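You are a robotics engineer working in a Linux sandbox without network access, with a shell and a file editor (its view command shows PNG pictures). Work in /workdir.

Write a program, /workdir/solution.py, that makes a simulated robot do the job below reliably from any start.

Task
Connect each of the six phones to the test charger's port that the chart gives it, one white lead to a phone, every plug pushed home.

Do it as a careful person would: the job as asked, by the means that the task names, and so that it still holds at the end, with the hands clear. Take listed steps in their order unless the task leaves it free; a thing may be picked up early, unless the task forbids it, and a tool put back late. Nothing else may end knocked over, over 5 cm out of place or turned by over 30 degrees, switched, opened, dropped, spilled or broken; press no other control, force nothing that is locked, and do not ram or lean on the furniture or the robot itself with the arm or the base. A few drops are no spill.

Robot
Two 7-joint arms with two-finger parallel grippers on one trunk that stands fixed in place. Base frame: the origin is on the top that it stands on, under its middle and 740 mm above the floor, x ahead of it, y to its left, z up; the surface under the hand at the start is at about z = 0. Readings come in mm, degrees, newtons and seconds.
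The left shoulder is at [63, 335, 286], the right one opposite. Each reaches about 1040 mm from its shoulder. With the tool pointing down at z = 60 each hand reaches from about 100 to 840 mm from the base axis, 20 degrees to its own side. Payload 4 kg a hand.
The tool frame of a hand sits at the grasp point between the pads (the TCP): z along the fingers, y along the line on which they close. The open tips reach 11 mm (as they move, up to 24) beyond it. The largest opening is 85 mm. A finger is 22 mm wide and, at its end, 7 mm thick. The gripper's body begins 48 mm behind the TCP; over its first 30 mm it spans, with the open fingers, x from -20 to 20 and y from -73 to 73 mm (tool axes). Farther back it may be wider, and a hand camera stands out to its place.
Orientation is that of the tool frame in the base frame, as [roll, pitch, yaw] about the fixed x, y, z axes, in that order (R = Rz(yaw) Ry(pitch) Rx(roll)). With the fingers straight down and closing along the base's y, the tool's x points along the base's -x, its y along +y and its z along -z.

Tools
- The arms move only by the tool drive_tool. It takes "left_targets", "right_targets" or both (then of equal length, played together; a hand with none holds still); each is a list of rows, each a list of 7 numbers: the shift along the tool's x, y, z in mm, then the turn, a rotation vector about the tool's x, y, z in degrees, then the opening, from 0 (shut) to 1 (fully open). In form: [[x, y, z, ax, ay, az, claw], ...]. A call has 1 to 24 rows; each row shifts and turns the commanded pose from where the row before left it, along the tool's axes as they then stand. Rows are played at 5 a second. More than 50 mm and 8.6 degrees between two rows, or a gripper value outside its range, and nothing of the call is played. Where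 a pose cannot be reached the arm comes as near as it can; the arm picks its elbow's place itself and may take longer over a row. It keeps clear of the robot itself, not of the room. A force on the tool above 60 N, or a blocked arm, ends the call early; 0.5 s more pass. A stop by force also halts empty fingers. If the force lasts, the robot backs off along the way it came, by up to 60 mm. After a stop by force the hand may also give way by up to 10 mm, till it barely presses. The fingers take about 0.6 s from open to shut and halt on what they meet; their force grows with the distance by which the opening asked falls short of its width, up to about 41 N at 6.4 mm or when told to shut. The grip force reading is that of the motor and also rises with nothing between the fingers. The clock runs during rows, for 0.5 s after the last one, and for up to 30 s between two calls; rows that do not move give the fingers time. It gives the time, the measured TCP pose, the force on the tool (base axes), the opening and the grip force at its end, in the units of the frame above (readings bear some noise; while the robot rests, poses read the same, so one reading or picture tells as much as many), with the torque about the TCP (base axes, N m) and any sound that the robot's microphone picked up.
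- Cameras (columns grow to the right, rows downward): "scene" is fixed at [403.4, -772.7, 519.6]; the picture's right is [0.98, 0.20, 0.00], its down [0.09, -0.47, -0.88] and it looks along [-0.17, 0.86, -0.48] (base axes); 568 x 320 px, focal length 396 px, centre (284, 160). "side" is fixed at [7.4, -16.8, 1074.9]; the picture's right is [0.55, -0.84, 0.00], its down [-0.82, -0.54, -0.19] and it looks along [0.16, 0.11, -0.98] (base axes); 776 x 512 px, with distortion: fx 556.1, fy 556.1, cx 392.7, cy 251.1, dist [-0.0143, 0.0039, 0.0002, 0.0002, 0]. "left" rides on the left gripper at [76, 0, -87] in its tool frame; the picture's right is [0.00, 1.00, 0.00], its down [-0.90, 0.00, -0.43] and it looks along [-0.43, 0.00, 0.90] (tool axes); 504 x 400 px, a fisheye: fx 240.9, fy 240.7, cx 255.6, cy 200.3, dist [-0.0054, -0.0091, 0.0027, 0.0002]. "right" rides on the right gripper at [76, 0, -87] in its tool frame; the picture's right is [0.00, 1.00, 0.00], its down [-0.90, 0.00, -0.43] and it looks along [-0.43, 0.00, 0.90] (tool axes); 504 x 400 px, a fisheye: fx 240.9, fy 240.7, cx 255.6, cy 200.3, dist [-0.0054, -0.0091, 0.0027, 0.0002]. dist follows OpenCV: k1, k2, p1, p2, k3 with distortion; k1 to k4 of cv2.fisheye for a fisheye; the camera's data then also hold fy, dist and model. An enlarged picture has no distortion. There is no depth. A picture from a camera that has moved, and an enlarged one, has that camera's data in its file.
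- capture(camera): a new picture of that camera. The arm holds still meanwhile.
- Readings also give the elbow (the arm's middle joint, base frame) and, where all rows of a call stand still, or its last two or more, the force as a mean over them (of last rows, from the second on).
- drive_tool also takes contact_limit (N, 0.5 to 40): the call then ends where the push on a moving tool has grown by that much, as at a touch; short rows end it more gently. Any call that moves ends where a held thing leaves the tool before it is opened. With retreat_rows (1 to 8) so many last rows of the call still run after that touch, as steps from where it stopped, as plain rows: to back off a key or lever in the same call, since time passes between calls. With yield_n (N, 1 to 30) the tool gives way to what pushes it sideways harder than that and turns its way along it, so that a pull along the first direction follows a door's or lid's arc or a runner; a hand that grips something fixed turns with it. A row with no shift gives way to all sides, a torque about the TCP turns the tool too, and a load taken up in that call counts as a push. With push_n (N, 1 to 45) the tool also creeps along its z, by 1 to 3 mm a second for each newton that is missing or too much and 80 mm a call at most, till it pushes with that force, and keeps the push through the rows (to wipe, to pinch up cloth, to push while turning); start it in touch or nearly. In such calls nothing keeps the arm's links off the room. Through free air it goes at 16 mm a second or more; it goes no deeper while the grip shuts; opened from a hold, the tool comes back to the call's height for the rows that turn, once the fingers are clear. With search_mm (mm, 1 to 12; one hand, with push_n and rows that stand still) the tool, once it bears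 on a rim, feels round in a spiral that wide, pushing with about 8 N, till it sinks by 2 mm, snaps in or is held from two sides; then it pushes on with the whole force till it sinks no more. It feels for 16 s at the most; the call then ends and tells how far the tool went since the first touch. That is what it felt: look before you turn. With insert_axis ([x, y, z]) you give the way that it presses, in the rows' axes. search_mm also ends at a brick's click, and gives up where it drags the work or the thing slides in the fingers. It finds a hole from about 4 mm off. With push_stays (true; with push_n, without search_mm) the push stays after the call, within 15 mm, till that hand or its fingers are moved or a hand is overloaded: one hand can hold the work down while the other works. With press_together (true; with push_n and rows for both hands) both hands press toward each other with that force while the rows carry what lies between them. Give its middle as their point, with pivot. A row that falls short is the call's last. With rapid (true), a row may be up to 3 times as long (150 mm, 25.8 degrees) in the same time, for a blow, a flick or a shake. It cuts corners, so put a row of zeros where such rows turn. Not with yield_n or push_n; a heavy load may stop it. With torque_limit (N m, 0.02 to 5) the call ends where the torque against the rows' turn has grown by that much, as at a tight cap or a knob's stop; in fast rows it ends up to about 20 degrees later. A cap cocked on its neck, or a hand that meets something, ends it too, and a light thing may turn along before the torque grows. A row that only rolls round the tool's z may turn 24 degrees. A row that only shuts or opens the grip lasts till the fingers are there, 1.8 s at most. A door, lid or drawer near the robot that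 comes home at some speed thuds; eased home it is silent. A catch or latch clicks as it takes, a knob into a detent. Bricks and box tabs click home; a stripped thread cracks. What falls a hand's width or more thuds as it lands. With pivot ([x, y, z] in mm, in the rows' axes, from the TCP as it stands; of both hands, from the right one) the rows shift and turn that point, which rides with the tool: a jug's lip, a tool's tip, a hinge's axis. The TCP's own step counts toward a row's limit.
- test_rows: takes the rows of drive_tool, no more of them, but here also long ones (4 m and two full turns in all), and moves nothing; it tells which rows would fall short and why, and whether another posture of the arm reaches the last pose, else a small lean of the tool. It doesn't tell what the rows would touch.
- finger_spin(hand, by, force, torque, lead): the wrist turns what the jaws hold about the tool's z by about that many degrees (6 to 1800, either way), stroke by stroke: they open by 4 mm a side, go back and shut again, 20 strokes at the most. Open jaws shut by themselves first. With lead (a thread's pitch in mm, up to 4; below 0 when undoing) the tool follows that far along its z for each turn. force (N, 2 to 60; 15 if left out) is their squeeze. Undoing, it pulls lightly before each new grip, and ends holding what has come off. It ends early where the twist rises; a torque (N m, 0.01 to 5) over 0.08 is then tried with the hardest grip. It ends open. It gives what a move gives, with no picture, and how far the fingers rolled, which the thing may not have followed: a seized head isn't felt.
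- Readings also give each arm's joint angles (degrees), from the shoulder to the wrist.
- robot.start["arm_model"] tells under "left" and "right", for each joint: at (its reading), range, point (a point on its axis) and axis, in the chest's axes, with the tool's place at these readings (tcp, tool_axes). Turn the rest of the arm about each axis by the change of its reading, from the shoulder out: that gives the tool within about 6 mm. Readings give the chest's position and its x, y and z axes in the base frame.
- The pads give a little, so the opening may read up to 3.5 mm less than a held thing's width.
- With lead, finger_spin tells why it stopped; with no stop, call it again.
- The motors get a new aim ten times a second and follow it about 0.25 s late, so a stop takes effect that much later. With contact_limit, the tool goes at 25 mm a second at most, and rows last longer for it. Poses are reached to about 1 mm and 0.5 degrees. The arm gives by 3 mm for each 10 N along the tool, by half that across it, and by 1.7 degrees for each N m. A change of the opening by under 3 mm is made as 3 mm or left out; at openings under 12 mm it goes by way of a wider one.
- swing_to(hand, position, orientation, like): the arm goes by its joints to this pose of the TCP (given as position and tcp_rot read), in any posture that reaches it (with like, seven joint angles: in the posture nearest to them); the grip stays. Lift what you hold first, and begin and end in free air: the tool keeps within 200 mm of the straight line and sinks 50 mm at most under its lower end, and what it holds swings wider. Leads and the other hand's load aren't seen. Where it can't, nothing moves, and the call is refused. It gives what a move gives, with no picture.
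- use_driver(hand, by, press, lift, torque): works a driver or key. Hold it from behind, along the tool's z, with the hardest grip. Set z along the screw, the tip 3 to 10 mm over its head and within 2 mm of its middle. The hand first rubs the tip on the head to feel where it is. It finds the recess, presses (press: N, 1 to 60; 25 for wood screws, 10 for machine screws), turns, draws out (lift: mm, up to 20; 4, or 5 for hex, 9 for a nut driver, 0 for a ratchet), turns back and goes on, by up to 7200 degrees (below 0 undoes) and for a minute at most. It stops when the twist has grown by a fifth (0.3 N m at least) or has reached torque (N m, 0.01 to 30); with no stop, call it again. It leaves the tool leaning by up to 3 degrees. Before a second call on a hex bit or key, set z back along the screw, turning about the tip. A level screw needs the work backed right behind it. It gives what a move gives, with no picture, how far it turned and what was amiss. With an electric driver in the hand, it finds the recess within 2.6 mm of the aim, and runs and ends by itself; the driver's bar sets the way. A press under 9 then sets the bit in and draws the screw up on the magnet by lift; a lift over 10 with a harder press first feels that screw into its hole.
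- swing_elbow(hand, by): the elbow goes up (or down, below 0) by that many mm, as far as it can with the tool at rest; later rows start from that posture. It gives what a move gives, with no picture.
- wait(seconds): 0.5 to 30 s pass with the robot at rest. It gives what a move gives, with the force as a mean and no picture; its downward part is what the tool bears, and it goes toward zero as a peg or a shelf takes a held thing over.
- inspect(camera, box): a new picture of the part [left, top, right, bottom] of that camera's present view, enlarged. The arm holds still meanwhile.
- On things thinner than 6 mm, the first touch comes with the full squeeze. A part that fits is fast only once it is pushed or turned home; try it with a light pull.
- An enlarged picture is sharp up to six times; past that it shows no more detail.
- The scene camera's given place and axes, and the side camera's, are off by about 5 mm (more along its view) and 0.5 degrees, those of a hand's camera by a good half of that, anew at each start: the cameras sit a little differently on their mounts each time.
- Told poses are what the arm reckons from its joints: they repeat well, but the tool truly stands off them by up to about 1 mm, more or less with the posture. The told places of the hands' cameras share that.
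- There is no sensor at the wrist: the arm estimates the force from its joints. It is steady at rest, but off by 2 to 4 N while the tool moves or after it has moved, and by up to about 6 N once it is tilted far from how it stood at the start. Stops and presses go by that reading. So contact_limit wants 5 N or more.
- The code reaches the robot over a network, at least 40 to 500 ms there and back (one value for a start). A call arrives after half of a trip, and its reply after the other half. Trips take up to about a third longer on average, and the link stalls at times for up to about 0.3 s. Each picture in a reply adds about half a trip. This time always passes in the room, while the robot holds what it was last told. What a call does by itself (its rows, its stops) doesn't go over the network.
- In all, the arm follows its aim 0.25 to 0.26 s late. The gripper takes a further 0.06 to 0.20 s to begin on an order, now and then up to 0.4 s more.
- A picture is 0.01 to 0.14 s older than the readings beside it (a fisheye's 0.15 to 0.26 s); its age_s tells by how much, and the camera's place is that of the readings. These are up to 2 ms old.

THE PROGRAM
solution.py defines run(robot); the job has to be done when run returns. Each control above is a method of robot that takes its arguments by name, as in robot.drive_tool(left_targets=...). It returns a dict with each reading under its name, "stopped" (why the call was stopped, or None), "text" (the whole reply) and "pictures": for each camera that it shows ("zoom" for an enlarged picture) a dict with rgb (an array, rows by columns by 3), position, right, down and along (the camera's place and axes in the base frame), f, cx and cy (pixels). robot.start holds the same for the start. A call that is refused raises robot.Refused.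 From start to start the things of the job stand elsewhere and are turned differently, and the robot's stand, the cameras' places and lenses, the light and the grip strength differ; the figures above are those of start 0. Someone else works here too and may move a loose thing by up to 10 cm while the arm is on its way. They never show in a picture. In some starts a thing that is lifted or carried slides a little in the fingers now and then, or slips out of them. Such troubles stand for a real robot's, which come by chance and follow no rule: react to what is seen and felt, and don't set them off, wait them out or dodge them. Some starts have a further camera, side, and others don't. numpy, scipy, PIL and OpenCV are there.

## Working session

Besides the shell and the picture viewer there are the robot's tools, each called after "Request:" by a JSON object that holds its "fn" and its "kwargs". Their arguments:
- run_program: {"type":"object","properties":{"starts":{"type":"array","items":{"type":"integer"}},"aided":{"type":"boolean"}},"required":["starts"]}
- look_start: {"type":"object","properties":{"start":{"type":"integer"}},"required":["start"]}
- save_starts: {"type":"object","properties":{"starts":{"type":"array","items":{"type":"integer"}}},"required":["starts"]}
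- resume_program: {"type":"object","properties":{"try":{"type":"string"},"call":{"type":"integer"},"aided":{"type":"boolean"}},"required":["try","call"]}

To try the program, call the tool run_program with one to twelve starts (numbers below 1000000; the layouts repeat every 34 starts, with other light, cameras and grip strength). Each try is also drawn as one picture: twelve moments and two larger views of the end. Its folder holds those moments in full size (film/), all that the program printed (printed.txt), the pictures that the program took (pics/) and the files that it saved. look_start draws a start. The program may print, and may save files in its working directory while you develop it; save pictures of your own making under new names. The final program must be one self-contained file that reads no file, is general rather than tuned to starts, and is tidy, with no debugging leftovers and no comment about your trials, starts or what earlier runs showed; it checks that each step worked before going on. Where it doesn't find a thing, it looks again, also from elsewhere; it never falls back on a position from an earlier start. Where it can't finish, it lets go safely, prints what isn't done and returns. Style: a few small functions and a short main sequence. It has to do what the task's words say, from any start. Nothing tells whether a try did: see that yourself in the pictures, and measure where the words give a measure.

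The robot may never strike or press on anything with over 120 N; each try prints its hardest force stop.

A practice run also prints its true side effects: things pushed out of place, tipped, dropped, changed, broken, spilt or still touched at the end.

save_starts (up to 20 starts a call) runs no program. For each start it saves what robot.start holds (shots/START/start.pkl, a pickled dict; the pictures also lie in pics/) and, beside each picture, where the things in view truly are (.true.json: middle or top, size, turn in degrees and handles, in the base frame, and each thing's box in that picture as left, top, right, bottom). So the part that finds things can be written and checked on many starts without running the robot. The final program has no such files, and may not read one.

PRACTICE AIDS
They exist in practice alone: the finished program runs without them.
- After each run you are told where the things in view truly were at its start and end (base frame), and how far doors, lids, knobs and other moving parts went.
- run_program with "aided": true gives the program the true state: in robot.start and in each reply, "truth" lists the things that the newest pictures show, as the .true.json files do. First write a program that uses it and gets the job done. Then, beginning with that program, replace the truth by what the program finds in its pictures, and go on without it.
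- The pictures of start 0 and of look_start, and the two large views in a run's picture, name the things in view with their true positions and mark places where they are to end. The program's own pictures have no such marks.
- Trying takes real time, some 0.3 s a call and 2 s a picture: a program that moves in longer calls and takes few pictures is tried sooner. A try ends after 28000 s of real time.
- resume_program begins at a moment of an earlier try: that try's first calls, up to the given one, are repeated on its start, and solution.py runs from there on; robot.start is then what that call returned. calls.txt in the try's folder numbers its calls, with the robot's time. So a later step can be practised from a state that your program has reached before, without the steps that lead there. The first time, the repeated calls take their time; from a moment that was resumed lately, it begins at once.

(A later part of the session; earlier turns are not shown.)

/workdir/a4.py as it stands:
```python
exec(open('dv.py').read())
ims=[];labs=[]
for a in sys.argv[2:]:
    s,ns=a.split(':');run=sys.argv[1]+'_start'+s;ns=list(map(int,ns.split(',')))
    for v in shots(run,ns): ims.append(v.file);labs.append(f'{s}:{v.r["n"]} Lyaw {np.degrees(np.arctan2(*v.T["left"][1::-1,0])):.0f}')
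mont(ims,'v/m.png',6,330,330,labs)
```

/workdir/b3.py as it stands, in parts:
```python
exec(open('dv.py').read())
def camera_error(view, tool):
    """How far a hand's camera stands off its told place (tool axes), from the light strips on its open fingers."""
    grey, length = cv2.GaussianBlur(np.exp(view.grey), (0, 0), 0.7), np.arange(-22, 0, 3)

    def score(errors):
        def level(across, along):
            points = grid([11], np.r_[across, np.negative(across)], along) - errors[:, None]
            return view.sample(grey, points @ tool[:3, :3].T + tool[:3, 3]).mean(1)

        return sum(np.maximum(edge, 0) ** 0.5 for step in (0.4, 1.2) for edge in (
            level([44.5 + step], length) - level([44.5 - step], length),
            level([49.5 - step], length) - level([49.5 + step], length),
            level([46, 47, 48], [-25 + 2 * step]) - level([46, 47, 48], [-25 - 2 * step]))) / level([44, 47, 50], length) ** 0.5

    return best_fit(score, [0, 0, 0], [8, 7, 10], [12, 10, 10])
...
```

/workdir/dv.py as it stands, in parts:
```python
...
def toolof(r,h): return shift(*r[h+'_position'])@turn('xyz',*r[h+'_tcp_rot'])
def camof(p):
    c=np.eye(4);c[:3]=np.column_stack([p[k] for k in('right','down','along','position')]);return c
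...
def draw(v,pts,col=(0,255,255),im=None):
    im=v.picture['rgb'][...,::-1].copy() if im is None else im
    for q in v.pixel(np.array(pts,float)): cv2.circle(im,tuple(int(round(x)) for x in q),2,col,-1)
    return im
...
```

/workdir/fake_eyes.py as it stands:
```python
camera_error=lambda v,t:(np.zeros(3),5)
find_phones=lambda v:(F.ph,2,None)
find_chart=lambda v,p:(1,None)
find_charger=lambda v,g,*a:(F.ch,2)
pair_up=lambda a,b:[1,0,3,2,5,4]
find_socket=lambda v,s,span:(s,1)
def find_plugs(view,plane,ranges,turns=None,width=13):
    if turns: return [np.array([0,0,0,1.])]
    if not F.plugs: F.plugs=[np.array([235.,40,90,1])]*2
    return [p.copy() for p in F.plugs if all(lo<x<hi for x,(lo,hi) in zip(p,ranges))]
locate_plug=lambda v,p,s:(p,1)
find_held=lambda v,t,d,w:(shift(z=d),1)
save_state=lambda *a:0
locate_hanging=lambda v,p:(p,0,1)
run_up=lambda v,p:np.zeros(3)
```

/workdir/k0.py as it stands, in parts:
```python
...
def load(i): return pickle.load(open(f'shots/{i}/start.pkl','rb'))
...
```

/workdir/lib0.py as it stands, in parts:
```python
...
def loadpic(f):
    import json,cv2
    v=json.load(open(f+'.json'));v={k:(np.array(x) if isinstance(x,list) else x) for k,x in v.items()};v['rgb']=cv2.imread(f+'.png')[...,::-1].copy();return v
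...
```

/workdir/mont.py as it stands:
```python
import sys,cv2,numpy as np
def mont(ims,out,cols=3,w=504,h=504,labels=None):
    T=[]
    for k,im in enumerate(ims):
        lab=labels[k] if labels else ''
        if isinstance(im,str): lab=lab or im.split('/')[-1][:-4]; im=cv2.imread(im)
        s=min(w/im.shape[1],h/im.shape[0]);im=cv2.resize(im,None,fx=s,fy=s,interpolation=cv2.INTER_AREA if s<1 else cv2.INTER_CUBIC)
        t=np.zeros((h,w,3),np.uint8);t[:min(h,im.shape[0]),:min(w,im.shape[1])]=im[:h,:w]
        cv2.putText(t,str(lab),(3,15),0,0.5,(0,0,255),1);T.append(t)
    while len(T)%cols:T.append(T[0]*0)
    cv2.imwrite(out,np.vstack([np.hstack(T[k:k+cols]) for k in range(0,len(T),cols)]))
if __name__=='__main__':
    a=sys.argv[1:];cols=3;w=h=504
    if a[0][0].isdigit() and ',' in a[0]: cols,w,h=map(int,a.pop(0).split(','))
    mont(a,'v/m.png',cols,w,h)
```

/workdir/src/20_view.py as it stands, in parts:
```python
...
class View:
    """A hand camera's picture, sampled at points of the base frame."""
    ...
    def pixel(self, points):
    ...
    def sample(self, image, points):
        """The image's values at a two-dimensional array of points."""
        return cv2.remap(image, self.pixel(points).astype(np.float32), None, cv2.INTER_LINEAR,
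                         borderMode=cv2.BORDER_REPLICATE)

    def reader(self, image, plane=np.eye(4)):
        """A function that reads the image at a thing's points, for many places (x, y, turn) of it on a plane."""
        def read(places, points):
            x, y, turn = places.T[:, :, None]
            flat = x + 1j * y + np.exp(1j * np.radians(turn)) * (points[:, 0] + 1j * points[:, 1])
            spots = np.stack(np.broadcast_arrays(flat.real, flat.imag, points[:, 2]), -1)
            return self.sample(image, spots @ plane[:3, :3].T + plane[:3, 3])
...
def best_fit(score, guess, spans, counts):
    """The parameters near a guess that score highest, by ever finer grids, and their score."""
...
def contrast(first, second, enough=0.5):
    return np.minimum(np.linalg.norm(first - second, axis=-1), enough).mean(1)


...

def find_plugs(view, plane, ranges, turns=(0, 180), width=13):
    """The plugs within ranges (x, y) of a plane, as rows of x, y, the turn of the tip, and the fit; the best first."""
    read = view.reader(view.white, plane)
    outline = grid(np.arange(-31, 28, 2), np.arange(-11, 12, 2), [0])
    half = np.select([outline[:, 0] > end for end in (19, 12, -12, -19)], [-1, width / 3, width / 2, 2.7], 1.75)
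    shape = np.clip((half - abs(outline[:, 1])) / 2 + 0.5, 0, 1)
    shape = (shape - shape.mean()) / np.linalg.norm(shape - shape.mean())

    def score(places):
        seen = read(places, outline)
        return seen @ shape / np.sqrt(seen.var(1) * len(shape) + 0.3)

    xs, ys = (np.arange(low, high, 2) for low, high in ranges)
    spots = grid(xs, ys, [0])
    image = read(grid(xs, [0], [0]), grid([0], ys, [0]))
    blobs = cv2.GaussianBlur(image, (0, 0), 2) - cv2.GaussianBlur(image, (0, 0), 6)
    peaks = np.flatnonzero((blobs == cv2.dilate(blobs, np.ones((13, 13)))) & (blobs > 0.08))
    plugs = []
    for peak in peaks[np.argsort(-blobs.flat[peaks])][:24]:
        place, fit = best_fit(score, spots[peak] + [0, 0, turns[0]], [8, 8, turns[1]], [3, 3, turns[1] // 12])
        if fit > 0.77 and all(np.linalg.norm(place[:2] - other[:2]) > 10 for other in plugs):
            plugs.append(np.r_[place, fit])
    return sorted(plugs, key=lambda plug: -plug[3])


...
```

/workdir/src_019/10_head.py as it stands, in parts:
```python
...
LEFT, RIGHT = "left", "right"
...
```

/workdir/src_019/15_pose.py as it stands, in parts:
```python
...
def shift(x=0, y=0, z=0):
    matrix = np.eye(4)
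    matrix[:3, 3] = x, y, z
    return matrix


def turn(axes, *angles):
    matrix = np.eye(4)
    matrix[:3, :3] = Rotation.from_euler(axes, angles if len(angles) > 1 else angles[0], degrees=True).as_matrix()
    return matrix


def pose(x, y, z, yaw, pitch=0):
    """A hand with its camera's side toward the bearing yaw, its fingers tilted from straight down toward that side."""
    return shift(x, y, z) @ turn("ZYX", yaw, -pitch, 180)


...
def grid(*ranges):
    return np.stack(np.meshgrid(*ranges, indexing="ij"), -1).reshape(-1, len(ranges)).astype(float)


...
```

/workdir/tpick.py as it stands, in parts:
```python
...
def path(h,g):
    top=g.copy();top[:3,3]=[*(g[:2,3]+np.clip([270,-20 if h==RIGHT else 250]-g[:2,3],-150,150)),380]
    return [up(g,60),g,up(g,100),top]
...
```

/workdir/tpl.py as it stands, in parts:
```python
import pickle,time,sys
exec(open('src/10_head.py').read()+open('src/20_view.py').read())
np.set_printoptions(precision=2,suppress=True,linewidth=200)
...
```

```bash
cd /workdir && python3 - <<'EOF'
import re
s=open('src/20_view.py').read()
b=open('b3.py').read()
new=b[b.index('def camera_error'):b.index('los=np')]
a=s.index('def camera_error');e=s.index('def find_plugs')
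open('src/20_view.py','w').write(s[:a]+new+'\n\n'+s[e:])
EOF
cp -r src src_020
cat > fp.py <<'EOF'
RIM = np.vstack([grid([-4, 4], [-4, -1.5, 1.5, 4], [0]), grid([-1.5, 1.5], [-6.5, 6.5], [0]), grid([-3.5, 3.5], [-6, 6], [0])])


def unit(vectors):
    return vectors / np.linalg.norm(vectors, axis=-1, keepdims=True)


def plug_edges(eyes):
    """For eyes in a plug's frame: points on its edges, the way out across each, and how many of their faces show."""
    across = unit(np.cross(eyes, [0, 0, 1]))[:, None] * [[1], [-1]]
    corners = np.sign(across) * [2.2, 4.7, 0] + 1.8 * across
    lines = [corners + [0, 0, z] for z in range(-11, 12, 3)]
    lines += [radius * across + [0, 0, z] for z, radius in ((-16, 2.6), (-18.5, 2.3), (-22, 1.75))]
    points, outs, faces = [*lines], [across] * len(lines), [np.ones((len(eyes), 2 * len(lines)))]
    sides = unit(np.sign(RIM) * (abs(RIM) > [3, 5, 0]))
    for end in np.array([[0, 0, -1], [0, 0, 1]]):
        rays = eyes[:, None] - RIM - 12 * end
        out = unit(np.cross(rays, np.cross(sides, end)))
        points.append(eyes[:, None] - rays)
        outs.append(out * np.sign((out * (sides + end)).sum(2, keepdims=True)))
        faces.append(1 * (rays @ end > 0) + ((rays * sides).sum(2) > 0))
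    return np.hstack(points), np.hstack(outs), np.hstack(faces)


def plug_fit(view, places, axes, step):
    """How well a picture shows a plug's edges, give or take a step, for many poses of it."""
    points, outs, faces = plug_edges(((view.position - places)[:, None] @ axes)[:, 0])
    inner, outer = (view.sample(view.soft, places[:, None] + (points + side * outs) @ axes.swapaxes(1, 2)) for side in (-step, step))
    change = inner - outer
    whiter = np.tanh(change @ [1.1, 0.1, -0.9] / 0.1) * (faces == 1)
    strength = np.tanh(np.linalg.norm(change, axis=2) / 0.2) * (faces > 0)
    return (whiter.sum(1) / (faces == 1).sum(1) + strength.sum(1) / (faces > 0).sum(1)) / 2


def locate_plug(views, guess, spans, count=3000):
    """The pose of a plug within spans (shifts, then turns) of a guess, and how well it fits."""
    random, spans = np.random.default_rng(0), np.array(spans)
    trials = random.uniform(-spans, spans, (count, 6))
    for step, kept in zip(np.geomspace(2.5, 0.35, 12), np.geomspace(200, 10, 12).astype(int)):
        places = trials[:, :3] @ guess[:3, :3].T + guess[:3, 3]
        axes = guess[:3, :3] @ Rotation.from_euler("ZYX", trials[:, :2:-1], degrees=True).as_matrix()
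        fits = np.mean([plug_fit(view, places, axes, step) for view in views], 0)
        best = np.argsort(-fits)[:kept]
        first, second, third = trials[random.choice(best, (3, 1000))]
        stray = random.normal(size=(1000, 6)) * step * [0.4, 0.4, 0.4, 1.5, 1.5, 3] + (second - third) * random.uniform(0, 0.7, (1000, 1)) ** 2
        trials = np.vstack([trials[best], np.clip(first + stray, -spans, spans)])
    return guess @ shift(*trials[0, :3]) @ turn("ZYX", *trials[0, :2:-1]), fits.max()
EOF
cat > b4.py <<'EOF'
exec(open('dv.py').read());exec(open('fp.py').read())
D=pickle.load(open('data.pkl','rb'))
import functools,os
@functools.cache
def newmount(s):
    f=f'/tmp/mnt{s}.pkl'
    if os.path.exists(f): return pickle.load(open(f,'rb'))
    st=pickle.load(open(f'shots/{s}/start.pkl','rb'));M={}
    for h in(LEFT,RIGHT):
        p=st['pictures'][h];T=toolof(st,h);M[h]=shift(*camera_error(View(p,camof(p)),T)[0]+[0,-.22,0])@np.linalg.solve(T,camof(p))
    pickle.dump(M,open(f,'wb'));return M
def views(d):
    M=newmount(int(d['run'].split('start')[1]));out=[]
    for p in d['views']:
        v=View(loadpic(p['file']),p['T'][p['cam']]@M[p['cam']]);v.soft=cv2.GaussianBlur(v.colour,(0,0),1);v.T=p['T'];out.append(v)
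    return out
def guess(d):
    T=d['views'][-1]['T'];R=T[RIGHT];k=d['kind']
    if k=='H1': return R@shift(14,0,20)@turn('YZ',-90,180),(8,1.5,8,0,25,0)
    if k=='H2': return R@shift(14,0,15)@turn('YZ',-90,90),(1.5,12,10,25,0,0)
    if k=='L': return T[LEFT]@shift(z=23),(10,1.5,10,0,25,0)
    if k=='hang': return pose(*(R@[4,0,75,1])[:3],0),(22,35,18,15,15,90)
def overlay(v,P):
    pts,outs,faces=plug_edges(np.linalg.solve(P,[*v.position,1])[None,:3])
    q=pts[0][faces[0]>0]@P[:3,:3].T+P[:3,3];im=draw(v,q,(0,0,255));c=v.pixel(P[:3,3]).astype(int);r=int(v.picture['f']*30/np.linalg.norm(P[:3,3]-v.position))
    im=cv2.copyMakeBorder(im,300,300,300,300,0);return im[max(c[1]+300-r,0):c[1]+300+r,max(c[0]+300-r,0):c[0]+300+r]
def evaluate(d):
    vs=views(d);G,sp=guess(d);t0=time.time();P,f=locate_plug(vs,G,sp,20000 if d['kind']=='hang' else 3000);t=d['truth']
    o=dict(P=P,f=f,dt=time.time()-t0,off=np.linalg.solve(G,P))
    if t:
        o['e']=(P[:3,3]-t['centre'])@G[:3,:3];o['et']=np.degrees(np.arccos(abs(P[2,2])))-t['tilt'];o['ey']=(np.degrees(np.arctan2(P[1,1],P[0,1]))-t['yaw']+90)%180-90
    return o
if __name__=='__main__':
  import multiprocessing as mp
  cv2.setNumThreads(0)
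  for kind in sys.argv[1].split(','):
    ds=[d for d in D if d['kind']==kind][::int(sys.argv[2]) if len(sys.argv)>2 else 1]
    for d in ds: newmount(int(d['run'].split('start')[1]))
    with mp.Pool(2) as p: O=p.map(evaluate,ds)
    pickle.dump((ds,O),open(f'/tmp/o_{kind}.pkl','wb'))
    E=np.array([[*o['e'],o['et'],o['ey'],o['f']] for o in O if 'e' in o]);med=np.median(E,0)
    print(kind,len(E),'t',np.mean([o['dt'] for o in O]).round(2),'\n med',med,'\n mad',np.median(abs(E-med),0),'\n p90',np.percentile(abs(E-med),90,0))
    bad=[(d,o) for d,o in zip(ds,O) if 'e' in o and (abs(o['e']).max()>4 or abs(o['et'])>7 or abs(o['ey'])>18)]
    print(' bad',len(bad),'; '.join(f"{d['run'][1:3]}{d['run'][9:]}:{d['n']} {o['e'].round().astype(int)} t{o['et']:.0f}/{d['truth']['tilt']} y{o['ey']:.0f} f{o['f']:.2f}" for d,o in bad[:14]))
    ims=[];labs=[]
    for d,o in bad[:16//len(ds[0]['views'])]:
        for v in views(d): ims.append(overlay(v,o['P']));labs.append(f"{d['run'][1:3]}{d['run'][9:]}:{d['n']} {o['f']:.2f}")
    if ims: mont(ims,f'v/{kind}.png',8,240,240,labs)
EOF
export OMP_NUM_THREADS=1 OPENBLAS_NUM_THREADS=1; time python3 b4.py H1,H2,L,hang 2
```

```text
H1 33 t 0.4 
 med [ 0.68  0.25 -0.12 -2.28  0.09  0.66] 
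 mad [0.87 0.3  0.88 0.95 0.69 0.09] 
 p90 [2.39 0.62 3.94 3.14 0.99 0.15]
 bad 3 192:27 [-2  1  4] t1/31 y1 f0.66; 207:655 [ 3  2 -5] t-14/25 y-90 f0.30; 209:613 [ 6  1 -6] t-25/30 y-90 f0.20
H2 31 t 0.39 
 med [-0.05 -0.09  0.02  0.52  0.    0.71] 
 mad [0.33 0.35 0.39 0.67 0.1  0.02] 
 p90 [1.99 0.8  1.34 1.44 0.3  0.08]
 bad 1 201:316 [ 0  0 -4] t2/0 y0 f0.58
L 64 t 0.2 
 med [-1.14  0.08  4.4   2.16  0.1   0.76] 
 mad [1.13 0.44 2.71 2.55 0.4  0.03] 
 p90 [ 4.39  0.9   6.97 14.81  0.77  0.09]
 bad 45 190:44 [-2  0 10] t17/0 y1 f0.72; 190:164 [-2  1 11] t14/0 y0 f0.70; 190:224 [-2  0 10] t16/1 y0 f0.71; 1911:63 [ 6  0 -5] t-0/1 y-0 f0.65; 192:63 [-4  1  6] t0/1 y-0 f0.76; 193:63 [-2  0  6] t0/0 y0 f0.77; 193:123 [-3 -1  2] t13/0 y0 f0.69; 194:61 [-10   0   9] t18/1 y0 f0.62; 194:121 [-2  0 -3] t20/2 y0 f0.64; 195:60 [-1  0  5] t0/0 y-1 f0.78; 196:62 [-5  0  9] t3/0 y1 f0.80; 196:120 [-4 -1  6] t1/1 y-0 f0.71; 196:297 [-3 -1  7] t2/1 y-0 f0.74; 196:359 [-4 -1  6] t0/0 y-0 f0.73
hang 70 t 1.16 
 med [-0.2  -1.72  1.36 -1.88  0.26  0.73] 
 mad [0.99 1.04 1.23 3.08 3.6  0.1 ] 
 p90 [12.2  14.69 17.44 51.6  61.12  0.45]
 bad 35 2015:456 [ 10 -10  27] t-59/75 y54 f0.33; 2015:474 [18 13  7] t-61/74 y52 f0.30; 2015:492 [16  7  7] t-53/74 y40 f0.29; 2015:510 [16  9  7] t-60/74 y23 f0.29; 2015:566 [-10 -15  15] t-51/68 y61 f0.31; 2015:584 [ -6 -19  15] t-54/69 y88 f0.31; 2015:602 [-9 -1 25] t-54/69 y67 f0.28; 2015:620 [-8  2 24] t-49/68 y43 f0.30; 2015:638 [ -3 -31  17] t-66/68 y55 f0.33; 202:564 [18 23 17] t-51/69 y-53 f0.23; 202:582 [11  1  9] t-51/68 y-24 f0.23; 202:600 [10 -2 12] t-59/68 y-57 f0.28; 202:618 [ 8 -3 11] t-53/67 y-61 f0.30; 202:636 [-13 -16   7] t-53/68 y-14 f0.30
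real	1m32.447s
user	2m32.385s
sys	0m18.704s
```

```bash
cd /workdir && python3 -c "
import cv2,numpy as np
cv2.imwrite('v/m.png',np.vstack([cv2.imread(f'v/{k}.png') for k in ('L','hang','H1')]))"
```

```text
(no output)
```

View /workdir/v/m.png

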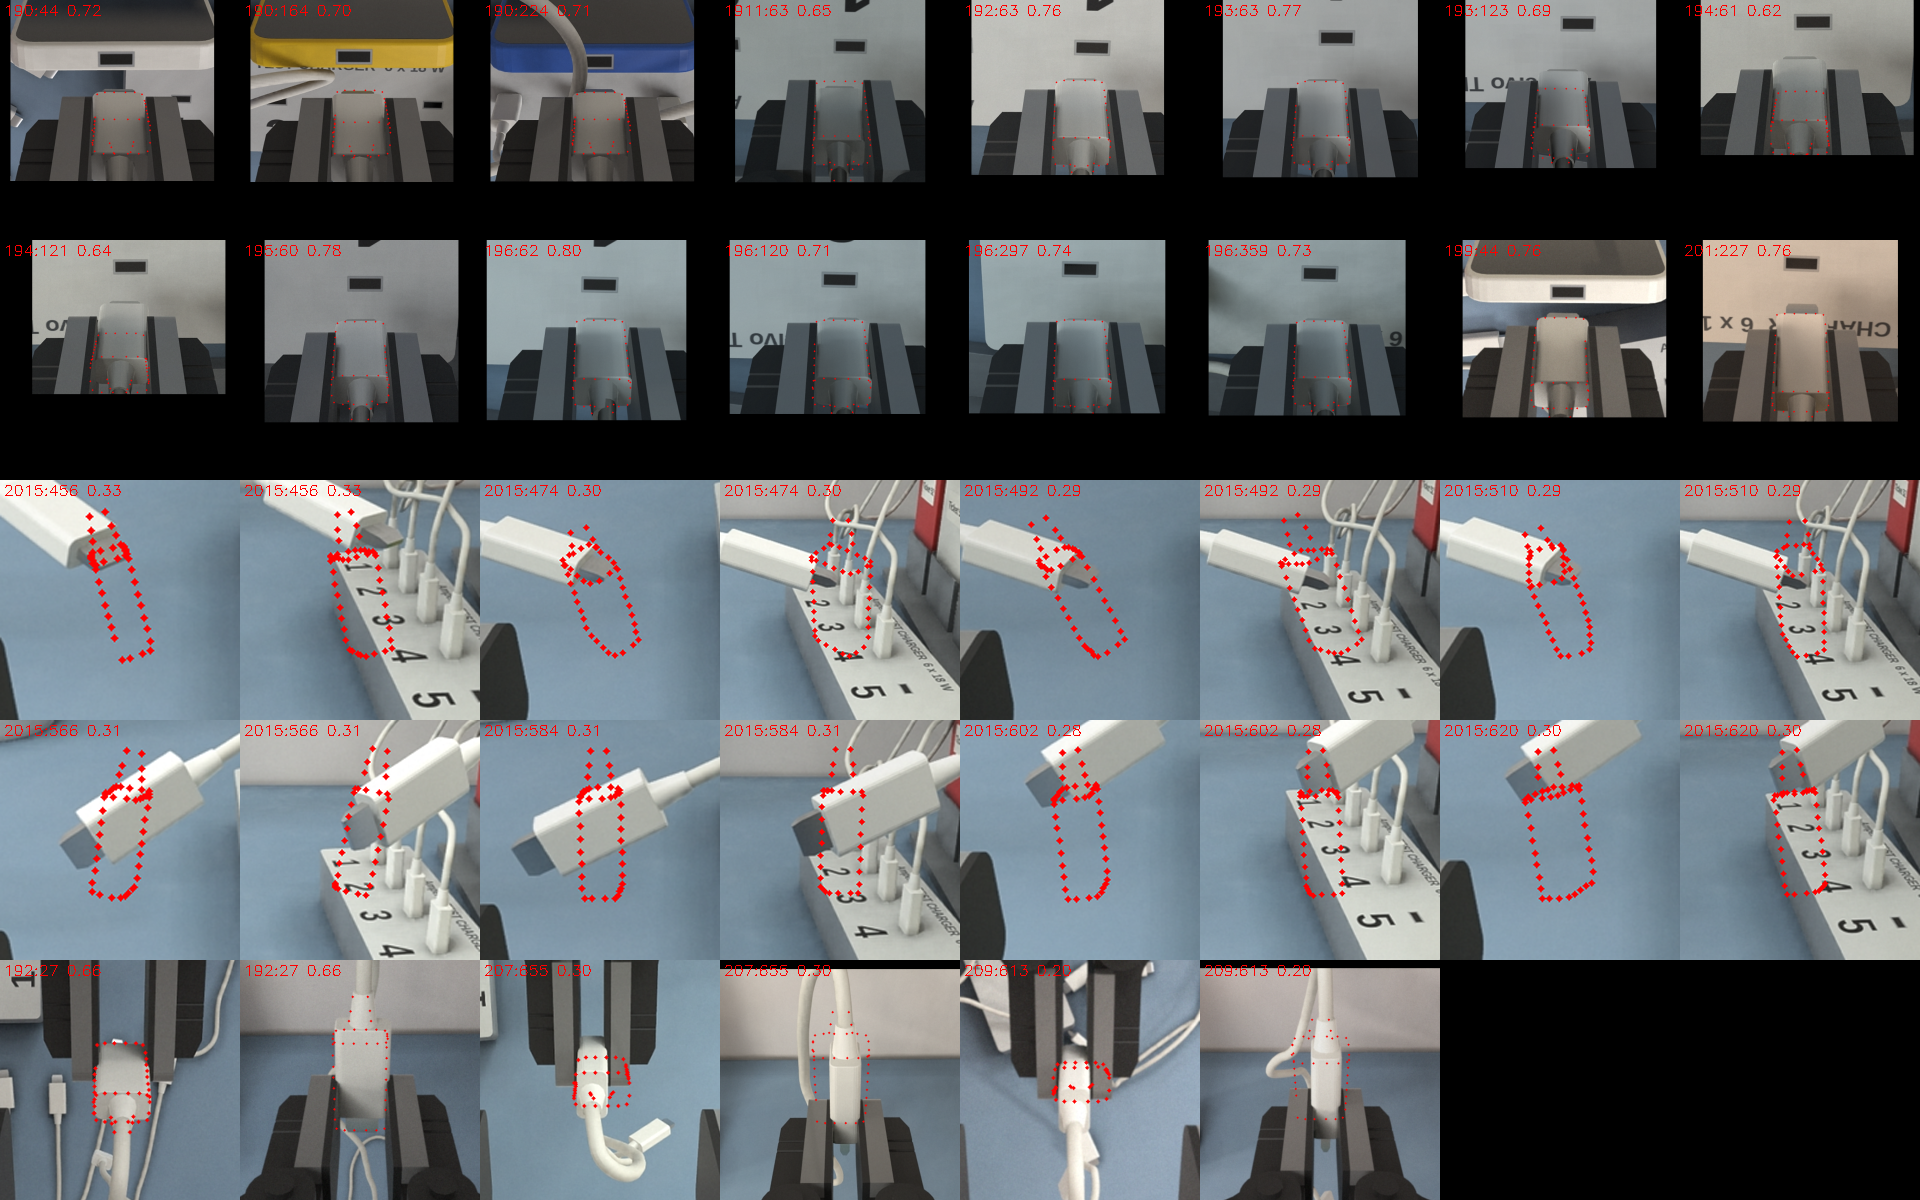

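```bash
cd /workdir && cat > b5.py <<'EOF'
exec(open('b4.py').read().split("if __name__")[0])
def find_held2(view, tool, depth, wide):
    read = view.reader(cv2.GaussianBlur(view.colour, (0, 0), 1), tool @ turn("X", 90))
    body, tip, middle, corner = (4, 1.2, 3, 5.2) if wide else (6.5, 4.1, 0.7, 2.7)

    def score(trials):
        places = np.c_[trials[:, 0], np.full(len(trials), depth), trials[:, 1]]

        def edge(out, along, across):
            inner, outer = (read(places, grid([out + side], [along], [-across, across])) for side in (-0.3, 0.3))
            return contrast(inner, outer, 0.3)

        flaws = np.sort([edge(body, along, middle) for along in np.arange(-9, 10)], 0)[-2:].sum(0)
        return (edge(tip, 18.2, middle) - edge(tip, 18.2, corner) + edge(body, 11.7, middle) + edge(body, 11.3, corner)
                + 2 * edge(body, -11.7, middle) + W*edge(-body, -11.7, corner-.4) - flaws - (trials[:, 1] / Q) ** 2)

    (x, lean), fit = best_fit(score, [0, 0], [12, 30], [60, 30])
    return shift(x, 0, depth) @ turn("Y", -lean), fit
ds=[d for d in D if d['kind']=='L' and d['truth']]
VS=[views(d)[0] for d in ds]
for name,fn,W,Q in (('old',find_held,0,0),('new',find_held2,1,60),('new',find_held2,0,100),('new',find_held2,.5,100)):
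    E=[];bad=[]
    for d,v in zip(ds,VS):
        T=v.T[LEFT];t=np.linalg.solve(T,[*d['truth']['centre'],1])
        H,f=fn(v,T,t[2],d['views'][0]['open'][LEFT]>10.5);lean=np.degrees(np.arcsin(H[0,2]))
        e=[H[0,3]-t[0],abs(lean)-d['truth']['tilt'],f];E.append(e)
        if abs(e[0])>2 or abs(e[1])>4.5: bad.append(f"{d['run'][1:3]}{d['run'][9:]}:{d['n']} x{H[0,3]:.0f}/{t[0]:.0f} l{lean:.0f}/{d['truth']['tilt']} z{t[2]:.0f} f{f:.2f}")
    E=np.array(E);print(name,W,Q,np.median(E,0),np.percentile(abs(E-np.median(E,0)),[50,90],0).ravel(),len(bad),'; '.join(bad))
EOF
python3 b5.py
```

```text
old 0 0 [ 1.15 -0.44  1.16] [0.49 0.52 0.17 1.28 2.54 0.29] 18 193:106 x1/-1 l5/3 z23 f1.21; 196:340 x0/-2 l-0/0 z23 f1.39; 199:44 x2/0 l4/5 z21 f1.37; 2011:222 x1/-1 l1/0 z22 f1.36; 2013:373 x-1/2 l8/16 z25 f1.00; 2013:396 x1/-6 l-2/57 z30 f0.87; 2015:365 x7/2 l3/18 z23 f0.88; 2015:386 x1/1 l-15/46 z18 f0.79; 202:215 x1/-2 l1/0 z23 f1.36; 202:448 x7/0 l11/13 z25 f1.22; 202:463 x8/-1 l6/27 z23 f1.29; 202:481 x9/-2 l5/35 z23 f1.27; 207:367 x0/-3 l3/4 z24 f1.25; 209:304 x1/-1 l5/5 z22 f1.13; 209:333 x5/0 l15/9 z30 f0.87; 209:349 x1/-0 l-3/14 z29 f0.69; 209:365 x1/0 l-1/12 z30 f0.71; 209:384 x5/0 l16/11 z30 f0.83
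new 1 60 [ 1.28 -0.33  1.28] [0.53 0.56 0.15 1.82 5.21 0.33] 25 190:63 x5/-0 l23/1 z23 f1.01; 190:181 x12/-0 l-10/1 z23 f0.99; 192:45 x1/-1 l0/1 z23 f1.50; 193:106 x1/-1 l5/3 z23 f1.45; 196:103 x2/-0 l2/1 z22 f1.63; 197:106 x3/1 l5/1 z19 f1.32; 198:44 x3/1 l6/1 z21 f1.36; 199:44 x2/0 l4/5 z21 f1.61; 2011:222 x1/-1 l-0/0 z22 f1.41; 2013:396 x1/-6 l-2/57 z30 f1.03; 2015:185 x1/-1 l0/1 z21 f1.46; 2015:347 x8/2 l5/15 z23 f1.34; 2015:365 x7/2 l3/18 z23 f1.16; 2015:386 x11/1 l-6/46 z18 f1.17; 202:46 x1/-1 l-2/2 z22 f1.39; 202:215 x1/-2 l-0/0 z23 f1.50; 202:448 x11/0 l-9/13 z25 f1.37; 202:463 x8/-1 l6/27 z23 f1.33; 202:481 x9/-2 l5/35 z23 f1.34; 207:367 x0/-3 l3/4 z24 f1.47; 209:304 x1/-1 l5/5 z22 f1.27; 209:333 x5/0 l15/9 z30 f1.05; 209:349 x1/-0 l-3/14 z29 f0.96; 209:365 x1/0 l-1/12 z30 f0.90; 209:384 x5/0 l16/11 z30 f0.95
new 0 100 [ 1.28 -0.26  1.16] [0.52 0.59 0.16 3.3  4.76 0.25] 23 190:63 x5/-0 l23/1 z23 f1.08; 190:181 x6/-0 l29/1 z23 f0.93; 1911:124 x-7/-2 l21/1 z21 f0.73; 193:106 x1/-1 l5/3 z23 f1.23; 196:340 x0/-2 l-0/0 z23 f1.39; 199:44 x2/0 l4/5 z21 f1.38; 201:209 x6/1 l21/0 z23 f1.10; 2011:222 x1/-1 l1/0 z22 f1.36; 2013:396 x-3/-6 l23/57 z30 f0.92; 2015:365 x7/2 l3/18 z23 f0.88; 2015:386 x1/1 l-15/46 z18 f0.90; 202:215 x1/-2 l1/0 z23 f1.36; 202:310 x-12/1 l-22/2 z24 f0.94; 202:448 x7/0 l11/13 z25 f1.28; 202:463 x8/-1 l6/27 z23 f1.30; 202:481 x9/-2 l5/35 z23 f1.28; 207:367 x0/-3 l3/4 z24 f1.26; 209:304 x1/-1 l5/5 z22 f1.14; 209:333 x5/0 l15/9 z30 f0.99; 209:349 x4/-0 l17/14 z29 f0.73; 209:365 x5/0 l15/12 z30 f0.81; 209:384 x5/0 l16/11 z30 f0.96; 209:403 x-11/0 l-17/8 z28 f0.85
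new 0.5 100 [ 1.29 -0.37  1.21] [0.51 0.52 0.16 2.86 4.85 0.28] 24 190:63 x5/-0 l23/1 z23 f1.09; 190:181 x6/-0 l29/1 z23 f0.94; 192:45 x1/-1 l0/1 z23 f1.43; 193:106 x1/-1 l5/3 z23 f1.34; 196:103 x2/-0 l2/1 z22 f1.51; 196:340 x0/-2 l-0/0 z23 f1.41; 199:44 x2/0 l4/5 z21 f1.49; 201:209 x6/1 l21/0 z23 f1.11; 2011:222 x1/-1 l-0/0 z22 f1.38; 2013:396 x1/-6 l-2/57 z30 f0.95; 2015:185 x1/-1 l-0/1 z21 f1.40; 2015:365 x7/2 l3/18 z23 f1.02; 2015:386 x11/1 l-6/46 z18 f1.03; 202:215 x1/-2 l-0/0 z23 f1.43; 202:310 x-12/1 l-22/2 z24 f0.94; 202:448 x7/0 l11/13 z25 f1.30; 202:463 x8/-1 l6/27 z23 f1.32; 202:481 x9/-2 l5/35 z23 f1.31; 207:367 x0/-3 l3/4 z24 f1.36; 209:304 x1/-1 l5/5 z22 f1.19; 209:333 x5/0 l15/9 z30 f1.04; 209:349 x1/-0 l-3/14 z29 f0.83; 209:365 x-2/0 l21/12 z30 f0.81; 209:384 x5/0 l16/11 z30 f0.98
```

```bash
cd /workdir && python3 a4.py 020 11:356,357,361,362,269 9:433,440,452,453,462,465 >/dev/null; awk '$1>=425 && $1<=470' runs/020_start9/log.txt | cut -c1-200; cat fake.py | head -120; cat allfake.sh
```

```text
425   924   ! drive_tool  heard: snap
425   924 pushed 14 [-0.64 -1.29 -0.57] True None
432   952 plugs right ()
435   964 plugs right ([353.3 170.1 -82.2 1.00] [306.0 119.0 -164.0 1.00])
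439   977 plugs left ([354.9 168.7 -84.9 1.00])
444   992 pick [353.3 170.1 -82.2 1.00] ([353.8 169.5 -81.3 1.00]) () [0.00 -0.00 -0.00]
447  1000 closed right [13.1]
448  1003   ! drive_tool None heard: pop, pop, pop
453  1015 held by right [0.67 -0.93 0.67] 0.43
455  1021   ! drive_tool stopped in row 2 (right hand): the held thing left the tool; the commanded pose is now the measured one
455  1021 TROUBLE 6 pass_first_plug stopped in row 2 (right hand): the held thing left the tool; the commanded pose is now the measured one
456  1023   ! drive_tool stopped in row 4 (right hand): the held thing left the tool; the commanded pose is now the measured one
456  1023 TROUBLE 6 plug_phone stopped in row 4 (right hand): the held thing left the tool; the commanded pose is now the measured one
457  1024   ! drive_tool stopped in row 4 (right hand): the arm was blocked (hand on the other arm); the commanded pose is now the measured one
457  1024 TROUBLE 6 plug_phone stopped in row 4 (right hand): the arm was blocked (hand on the other arm); the commanded pose is now the measured one
458  1026   ! drive_tool stopped in row 4 (right hand): the arm was blocked (hand on the other arm); the commanded pose is now the measured one
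458  1026 TROUBLE 6 plug_phone stopped in row 4 (right hand): the arm was blocked (hand on the other arm); the commanded pose is now the measured one
459  1028   ! drive_tool stopped in row 4 (right hand): the force on the tool passed its limit at 68 N (the readings are from after the stop) (hand on the other arm); the commanded pose is now the mea
459  1028 TROUBLE 6 start_over stopped in row 4 (right hand): the force on the tool passed its limit at 68 N (the readings are from after the stop) (hand on the other arm); the commanded pose is now t
460  1031   ! swing_to None heard: thud
464  1044   ! drive_tool None heard: thud, thud
466  1044 held by right [10.0 0.83 6.8] 0.23
468  1049 closed left [3.2]
470  1052 TROUBLE 6 pass_first_plug the left hand did not get the plug
"""kinematic rehearsal of the real program: python3 fake.py layouts..."""
import sys,glob,pickle,time,traceback
exec(''.join(open(f).read() for f in sorted(glob.glob('/workdir/src/*.py'))))
import warnings;warnings.simplefilter('ignore')
np.set_printoptions(precision=0,suppress=True,linewidth=200)
D=pickle.load(open('/workdir/v/lay.pkl','rb'));V='-v' in sys.argv
def note(*a): pass
snap=overview=note
O={LEFT:RIGHT,RIGHT:LEFT}
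def who(): return '/'.join(f.name for f in traceback.extract_stack() if f.name not in('<module>','run','connect','call','drive','swing','who','swing_to','drive_tool','check','main','attempt','go','park'))
class Fake:
    class Refused(Exception): pass
    def __init__(s,i):
        s.i=i;s.start=pickle.load(open(f'/workdir/shots/{i}/start.pkl','rb'));s.ph,s.ch,P=D[i];s.plugs=[np.array(p) for p in P]
        s.q={h:np.array(s.start[h+'_joint angles']) for h in O};s.T={h:shift(*s.start[h+'_position'])@turn('xyz',*s.start[h+'_tcp_rot']) for h in O};s.op={h:85 for h in O};s.t=0;s.worst=[]
        s.boxes=furniture(s.ph,[(shift(*s.ch[:2],35)@turn('Z',s.ch[2])@shift(y=p))[:3,3] for p in PORTS]);s.fetches=0
    def rep(s,**k):
        r=dict(stopped=None,text='heard: snap',clock=s.t)
        for h in O: r.update({h+'_position':s.T[h][:3,3],h+'_tcp_rot':Rotation.from_matrix(s.T[h][:3,:3]).as_euler('xyz',degrees=True),h+'_joint angles':s.q[h],h+'_opening':s.op[h],h+'_contact_force':[0,0,0]})
        return {**r,**k}
    def check(s,h,Q,kind,extra=''):
        m,r=balls(h,np.array(Q));g=np.linalg.norm(np.maximum(np.maximum(s.boxes[:,0]-m[:,:,None],m[:,:,None]-s.boxes[:,1]),0),axis=3)-r[:,None]
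        o=obstacle(O[h],s.q[O[h]]);a=(np.linalg.norm(m[:,:,None]-o[:,:3],axis=3)-o[:,3]).min(2)-r
        if kind=='rows': a=a[:,:-8];g=g[:,:-3]
        k=np.unravel_index(g.argmin(),g.shape);bad=g.min()<(15 if kind=='swing' else 3) or a.min()<10 or extra
        if bad or V and kind=='swing': print(f'  {s.i} {who()} {h[0]} {kind} room {g.min():.0f} (box{k[2]} ball{k[1]} at{k[0]}) arm {a.min():.0f} {extra}',s.T[h][:3,3],Q[-1])
    def swing_to(s,hand,position,orientation,like):
        q=np.array(like);Q=s.q[hand]+(q-s.q[hand])*np.linspace(0,1,21)[:,None];pp=chain(hand,Q)[2]
        dev=np.linalg.norm(pp-np.linspace(pp[0],pp[-1],21),axis=1).max();sink=min(pp[0,2],pp[-1,2])-pp[:,2].min()
        s.t+=abs(q-s.q[hand]).max()/20+.8;s.T[hand]=shift(*position)@turn('xyz',*orientation)
        s.check(hand,Q[1:],'swing',f'dev {dev:.0f} sink {sink:.0f}' if dev>195 or sink>48 else '');s.q[hand]=q;return s.rep()
    def drive_tool(s,**k):
        for h in O:
            rows=k.get(h+'_targets')
            if not rows: continue
            Q=[];ok=True
            for r in rows:
                M=shift(*r[:3]);M[:3,:3]=Rotation.from_rotvec(r[3:6],degrees=True).as_matrix();s.T[h]=s.T[h]@M
                q,g=follow(h,s.q[h][None],s.T[h]);s.q[h]=q[0];Q.append(q[0]);ok&=g[0]
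                was=s.op[h];s.op[h]=r[6]*85 or (0 if was==85 or was==0 else 8 if h==RIGHT and abs(s.T[h][2,2])<.1 else 13)
                if s.T[h][2,3]<48 and abs(s.T[h][2,2])>.5:
                    p=s.T[h][:2,3]
                    if was>20 and r[6]==0:
                        for _ in range(2):
                            if s.plugs: s.plugs.pop(int(np.argmin([np.linalg.norm(o[:2]-p) for o in s.plugs])))
                    elif 5<was<20 and r[6]>0: s.plugs+=[np.array([p[0],p[1],90+np.random.uniform(-40,40),1])]*2;s.fetches+=1
            s.t+=len(rows)*.2+.5
            if 'push_n' in k: s.T[h][2,3]-=5
            if 'contact_limit' in k: s.touches=getattr(s,'touches',0)+1;s.T[h][2,3]+=6 if s.touches%2 else 4.7
            s.check(h,Q,'rows','' if ok else 'LIMIT')
        return s.rep()
    def capture(s,camera,box=None):
        T=s.T[camera];return dict(stopped=None,pictures={n:dict(rgb=np.zeros((4,4,3),np.uint8),position=(T@[76,0,-87,1])[:3],right=T[:3,1],down=T[:3,:3]@[-.9,0,-.43],along=T[:3,:3]@[-.43,0,.9]) for n in(camera,'zoom')})
    inspect=capture
    def wait(s,seconds): s.t+=seconds;return s.rep()
exec(open('/workdir/fake_eyes.py').read())
for i in [int(a) for a in sys.argv[1:] if a.isdigit()]:
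    F=Fake(i);t=time.time();n=len(F.plugs)
    try: run(F)
    except Trouble as e: print('  ',i,'TROUBLE',e,[f.name for f in traceback.extract_tb(e.__traceback__)][2:],[p[:3] for p in F.plugs])
    if V or '-t' in sys.argv: print(i,F.ph,F.ch,n,'T',round(F.t),'cpu',round(time.time()-t),'fetches',F.fetches)
cd /workdir; export OMP_NUM_THREADS=1 OPENBLAS_NUM_THREADS=1
timeout 3000 python3 fake.py $(seq 0 16) $1 > v/f1.txt 2>&1 & timeout 3000 python3 fake.py $(seq 17 33) $1 > v/f2.txt 2>&1; wait
cat v/f1.txt v/f2.txt > v/f.txt
```

View /workdir/v/m.png

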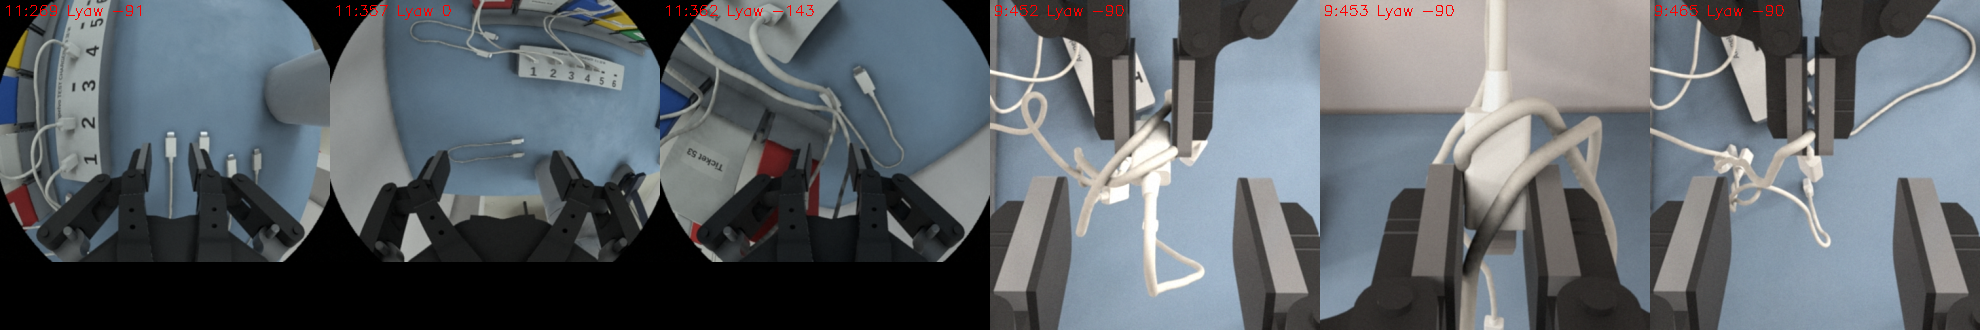

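```bash
cd /workdir
cat > b6.py <<'EOF'
exec(open('dv.py').read())
L=pickle.load(open('v/lay.pkl','rb'))
ims=[];labs=[]
for s in range(34):
    ph,ch,P=L[s];im=np.full((300,480,3),255,'u1');f=lambda x,y:(int(240-(y-ph[1])/2),int(280-x/2))
    cv2.line(im,f(ph[0],ph[1]-240),f(ph[0],ph[1]+240),(0,0,0),3)
    C=shift(*ch[:2])@turn('Z',ch[2]);cv2.polylines(im,[np.array([f(*(C@[a,b,0,1])[:2]) for a,b in((-33,-135),(33,-135),(33,135),(-33,135))])],True,(0,0,0))
    for y in(335,-335): cv2.circle(im,f(60,y),24,(150,150,150),-1)
    cv2.rectangle(im,f(-100,28),f(85,-28),(150,150,150),-1)
    for p in P:
        a=np.radians(p[2]);d=np.array([np.cos(a),np.sin(a)]);cv2.line(im,f(*p[:2]+19*d),f(*p[:2]-12*d),(0,0,255),4);cv2.line(im,f(*p[:2]),f(*p[:2]-175*d),(255,0,0),1)
    ims.append(im);labs.append(f'{s} y{ph[1]:.0f} n{len(P)}')
mont(ims,'v/m.png',6,330,206,labs)
mont([sorted(glob.glob(f'runs/{r}/pics/*side*.png'))[-1] if len(glob.glob(f'runs/{r}/pics/*side*.png'))>1 else sorted(glob.glob(f'runs/{r}/film/*'))[-1] for r in('019_start6','020_start1','020_start13','020_start2','020_start7','020_start15')],'v/n.png',3,660,440)
EOF
python3 b6.py
```

```text
(no output)
```

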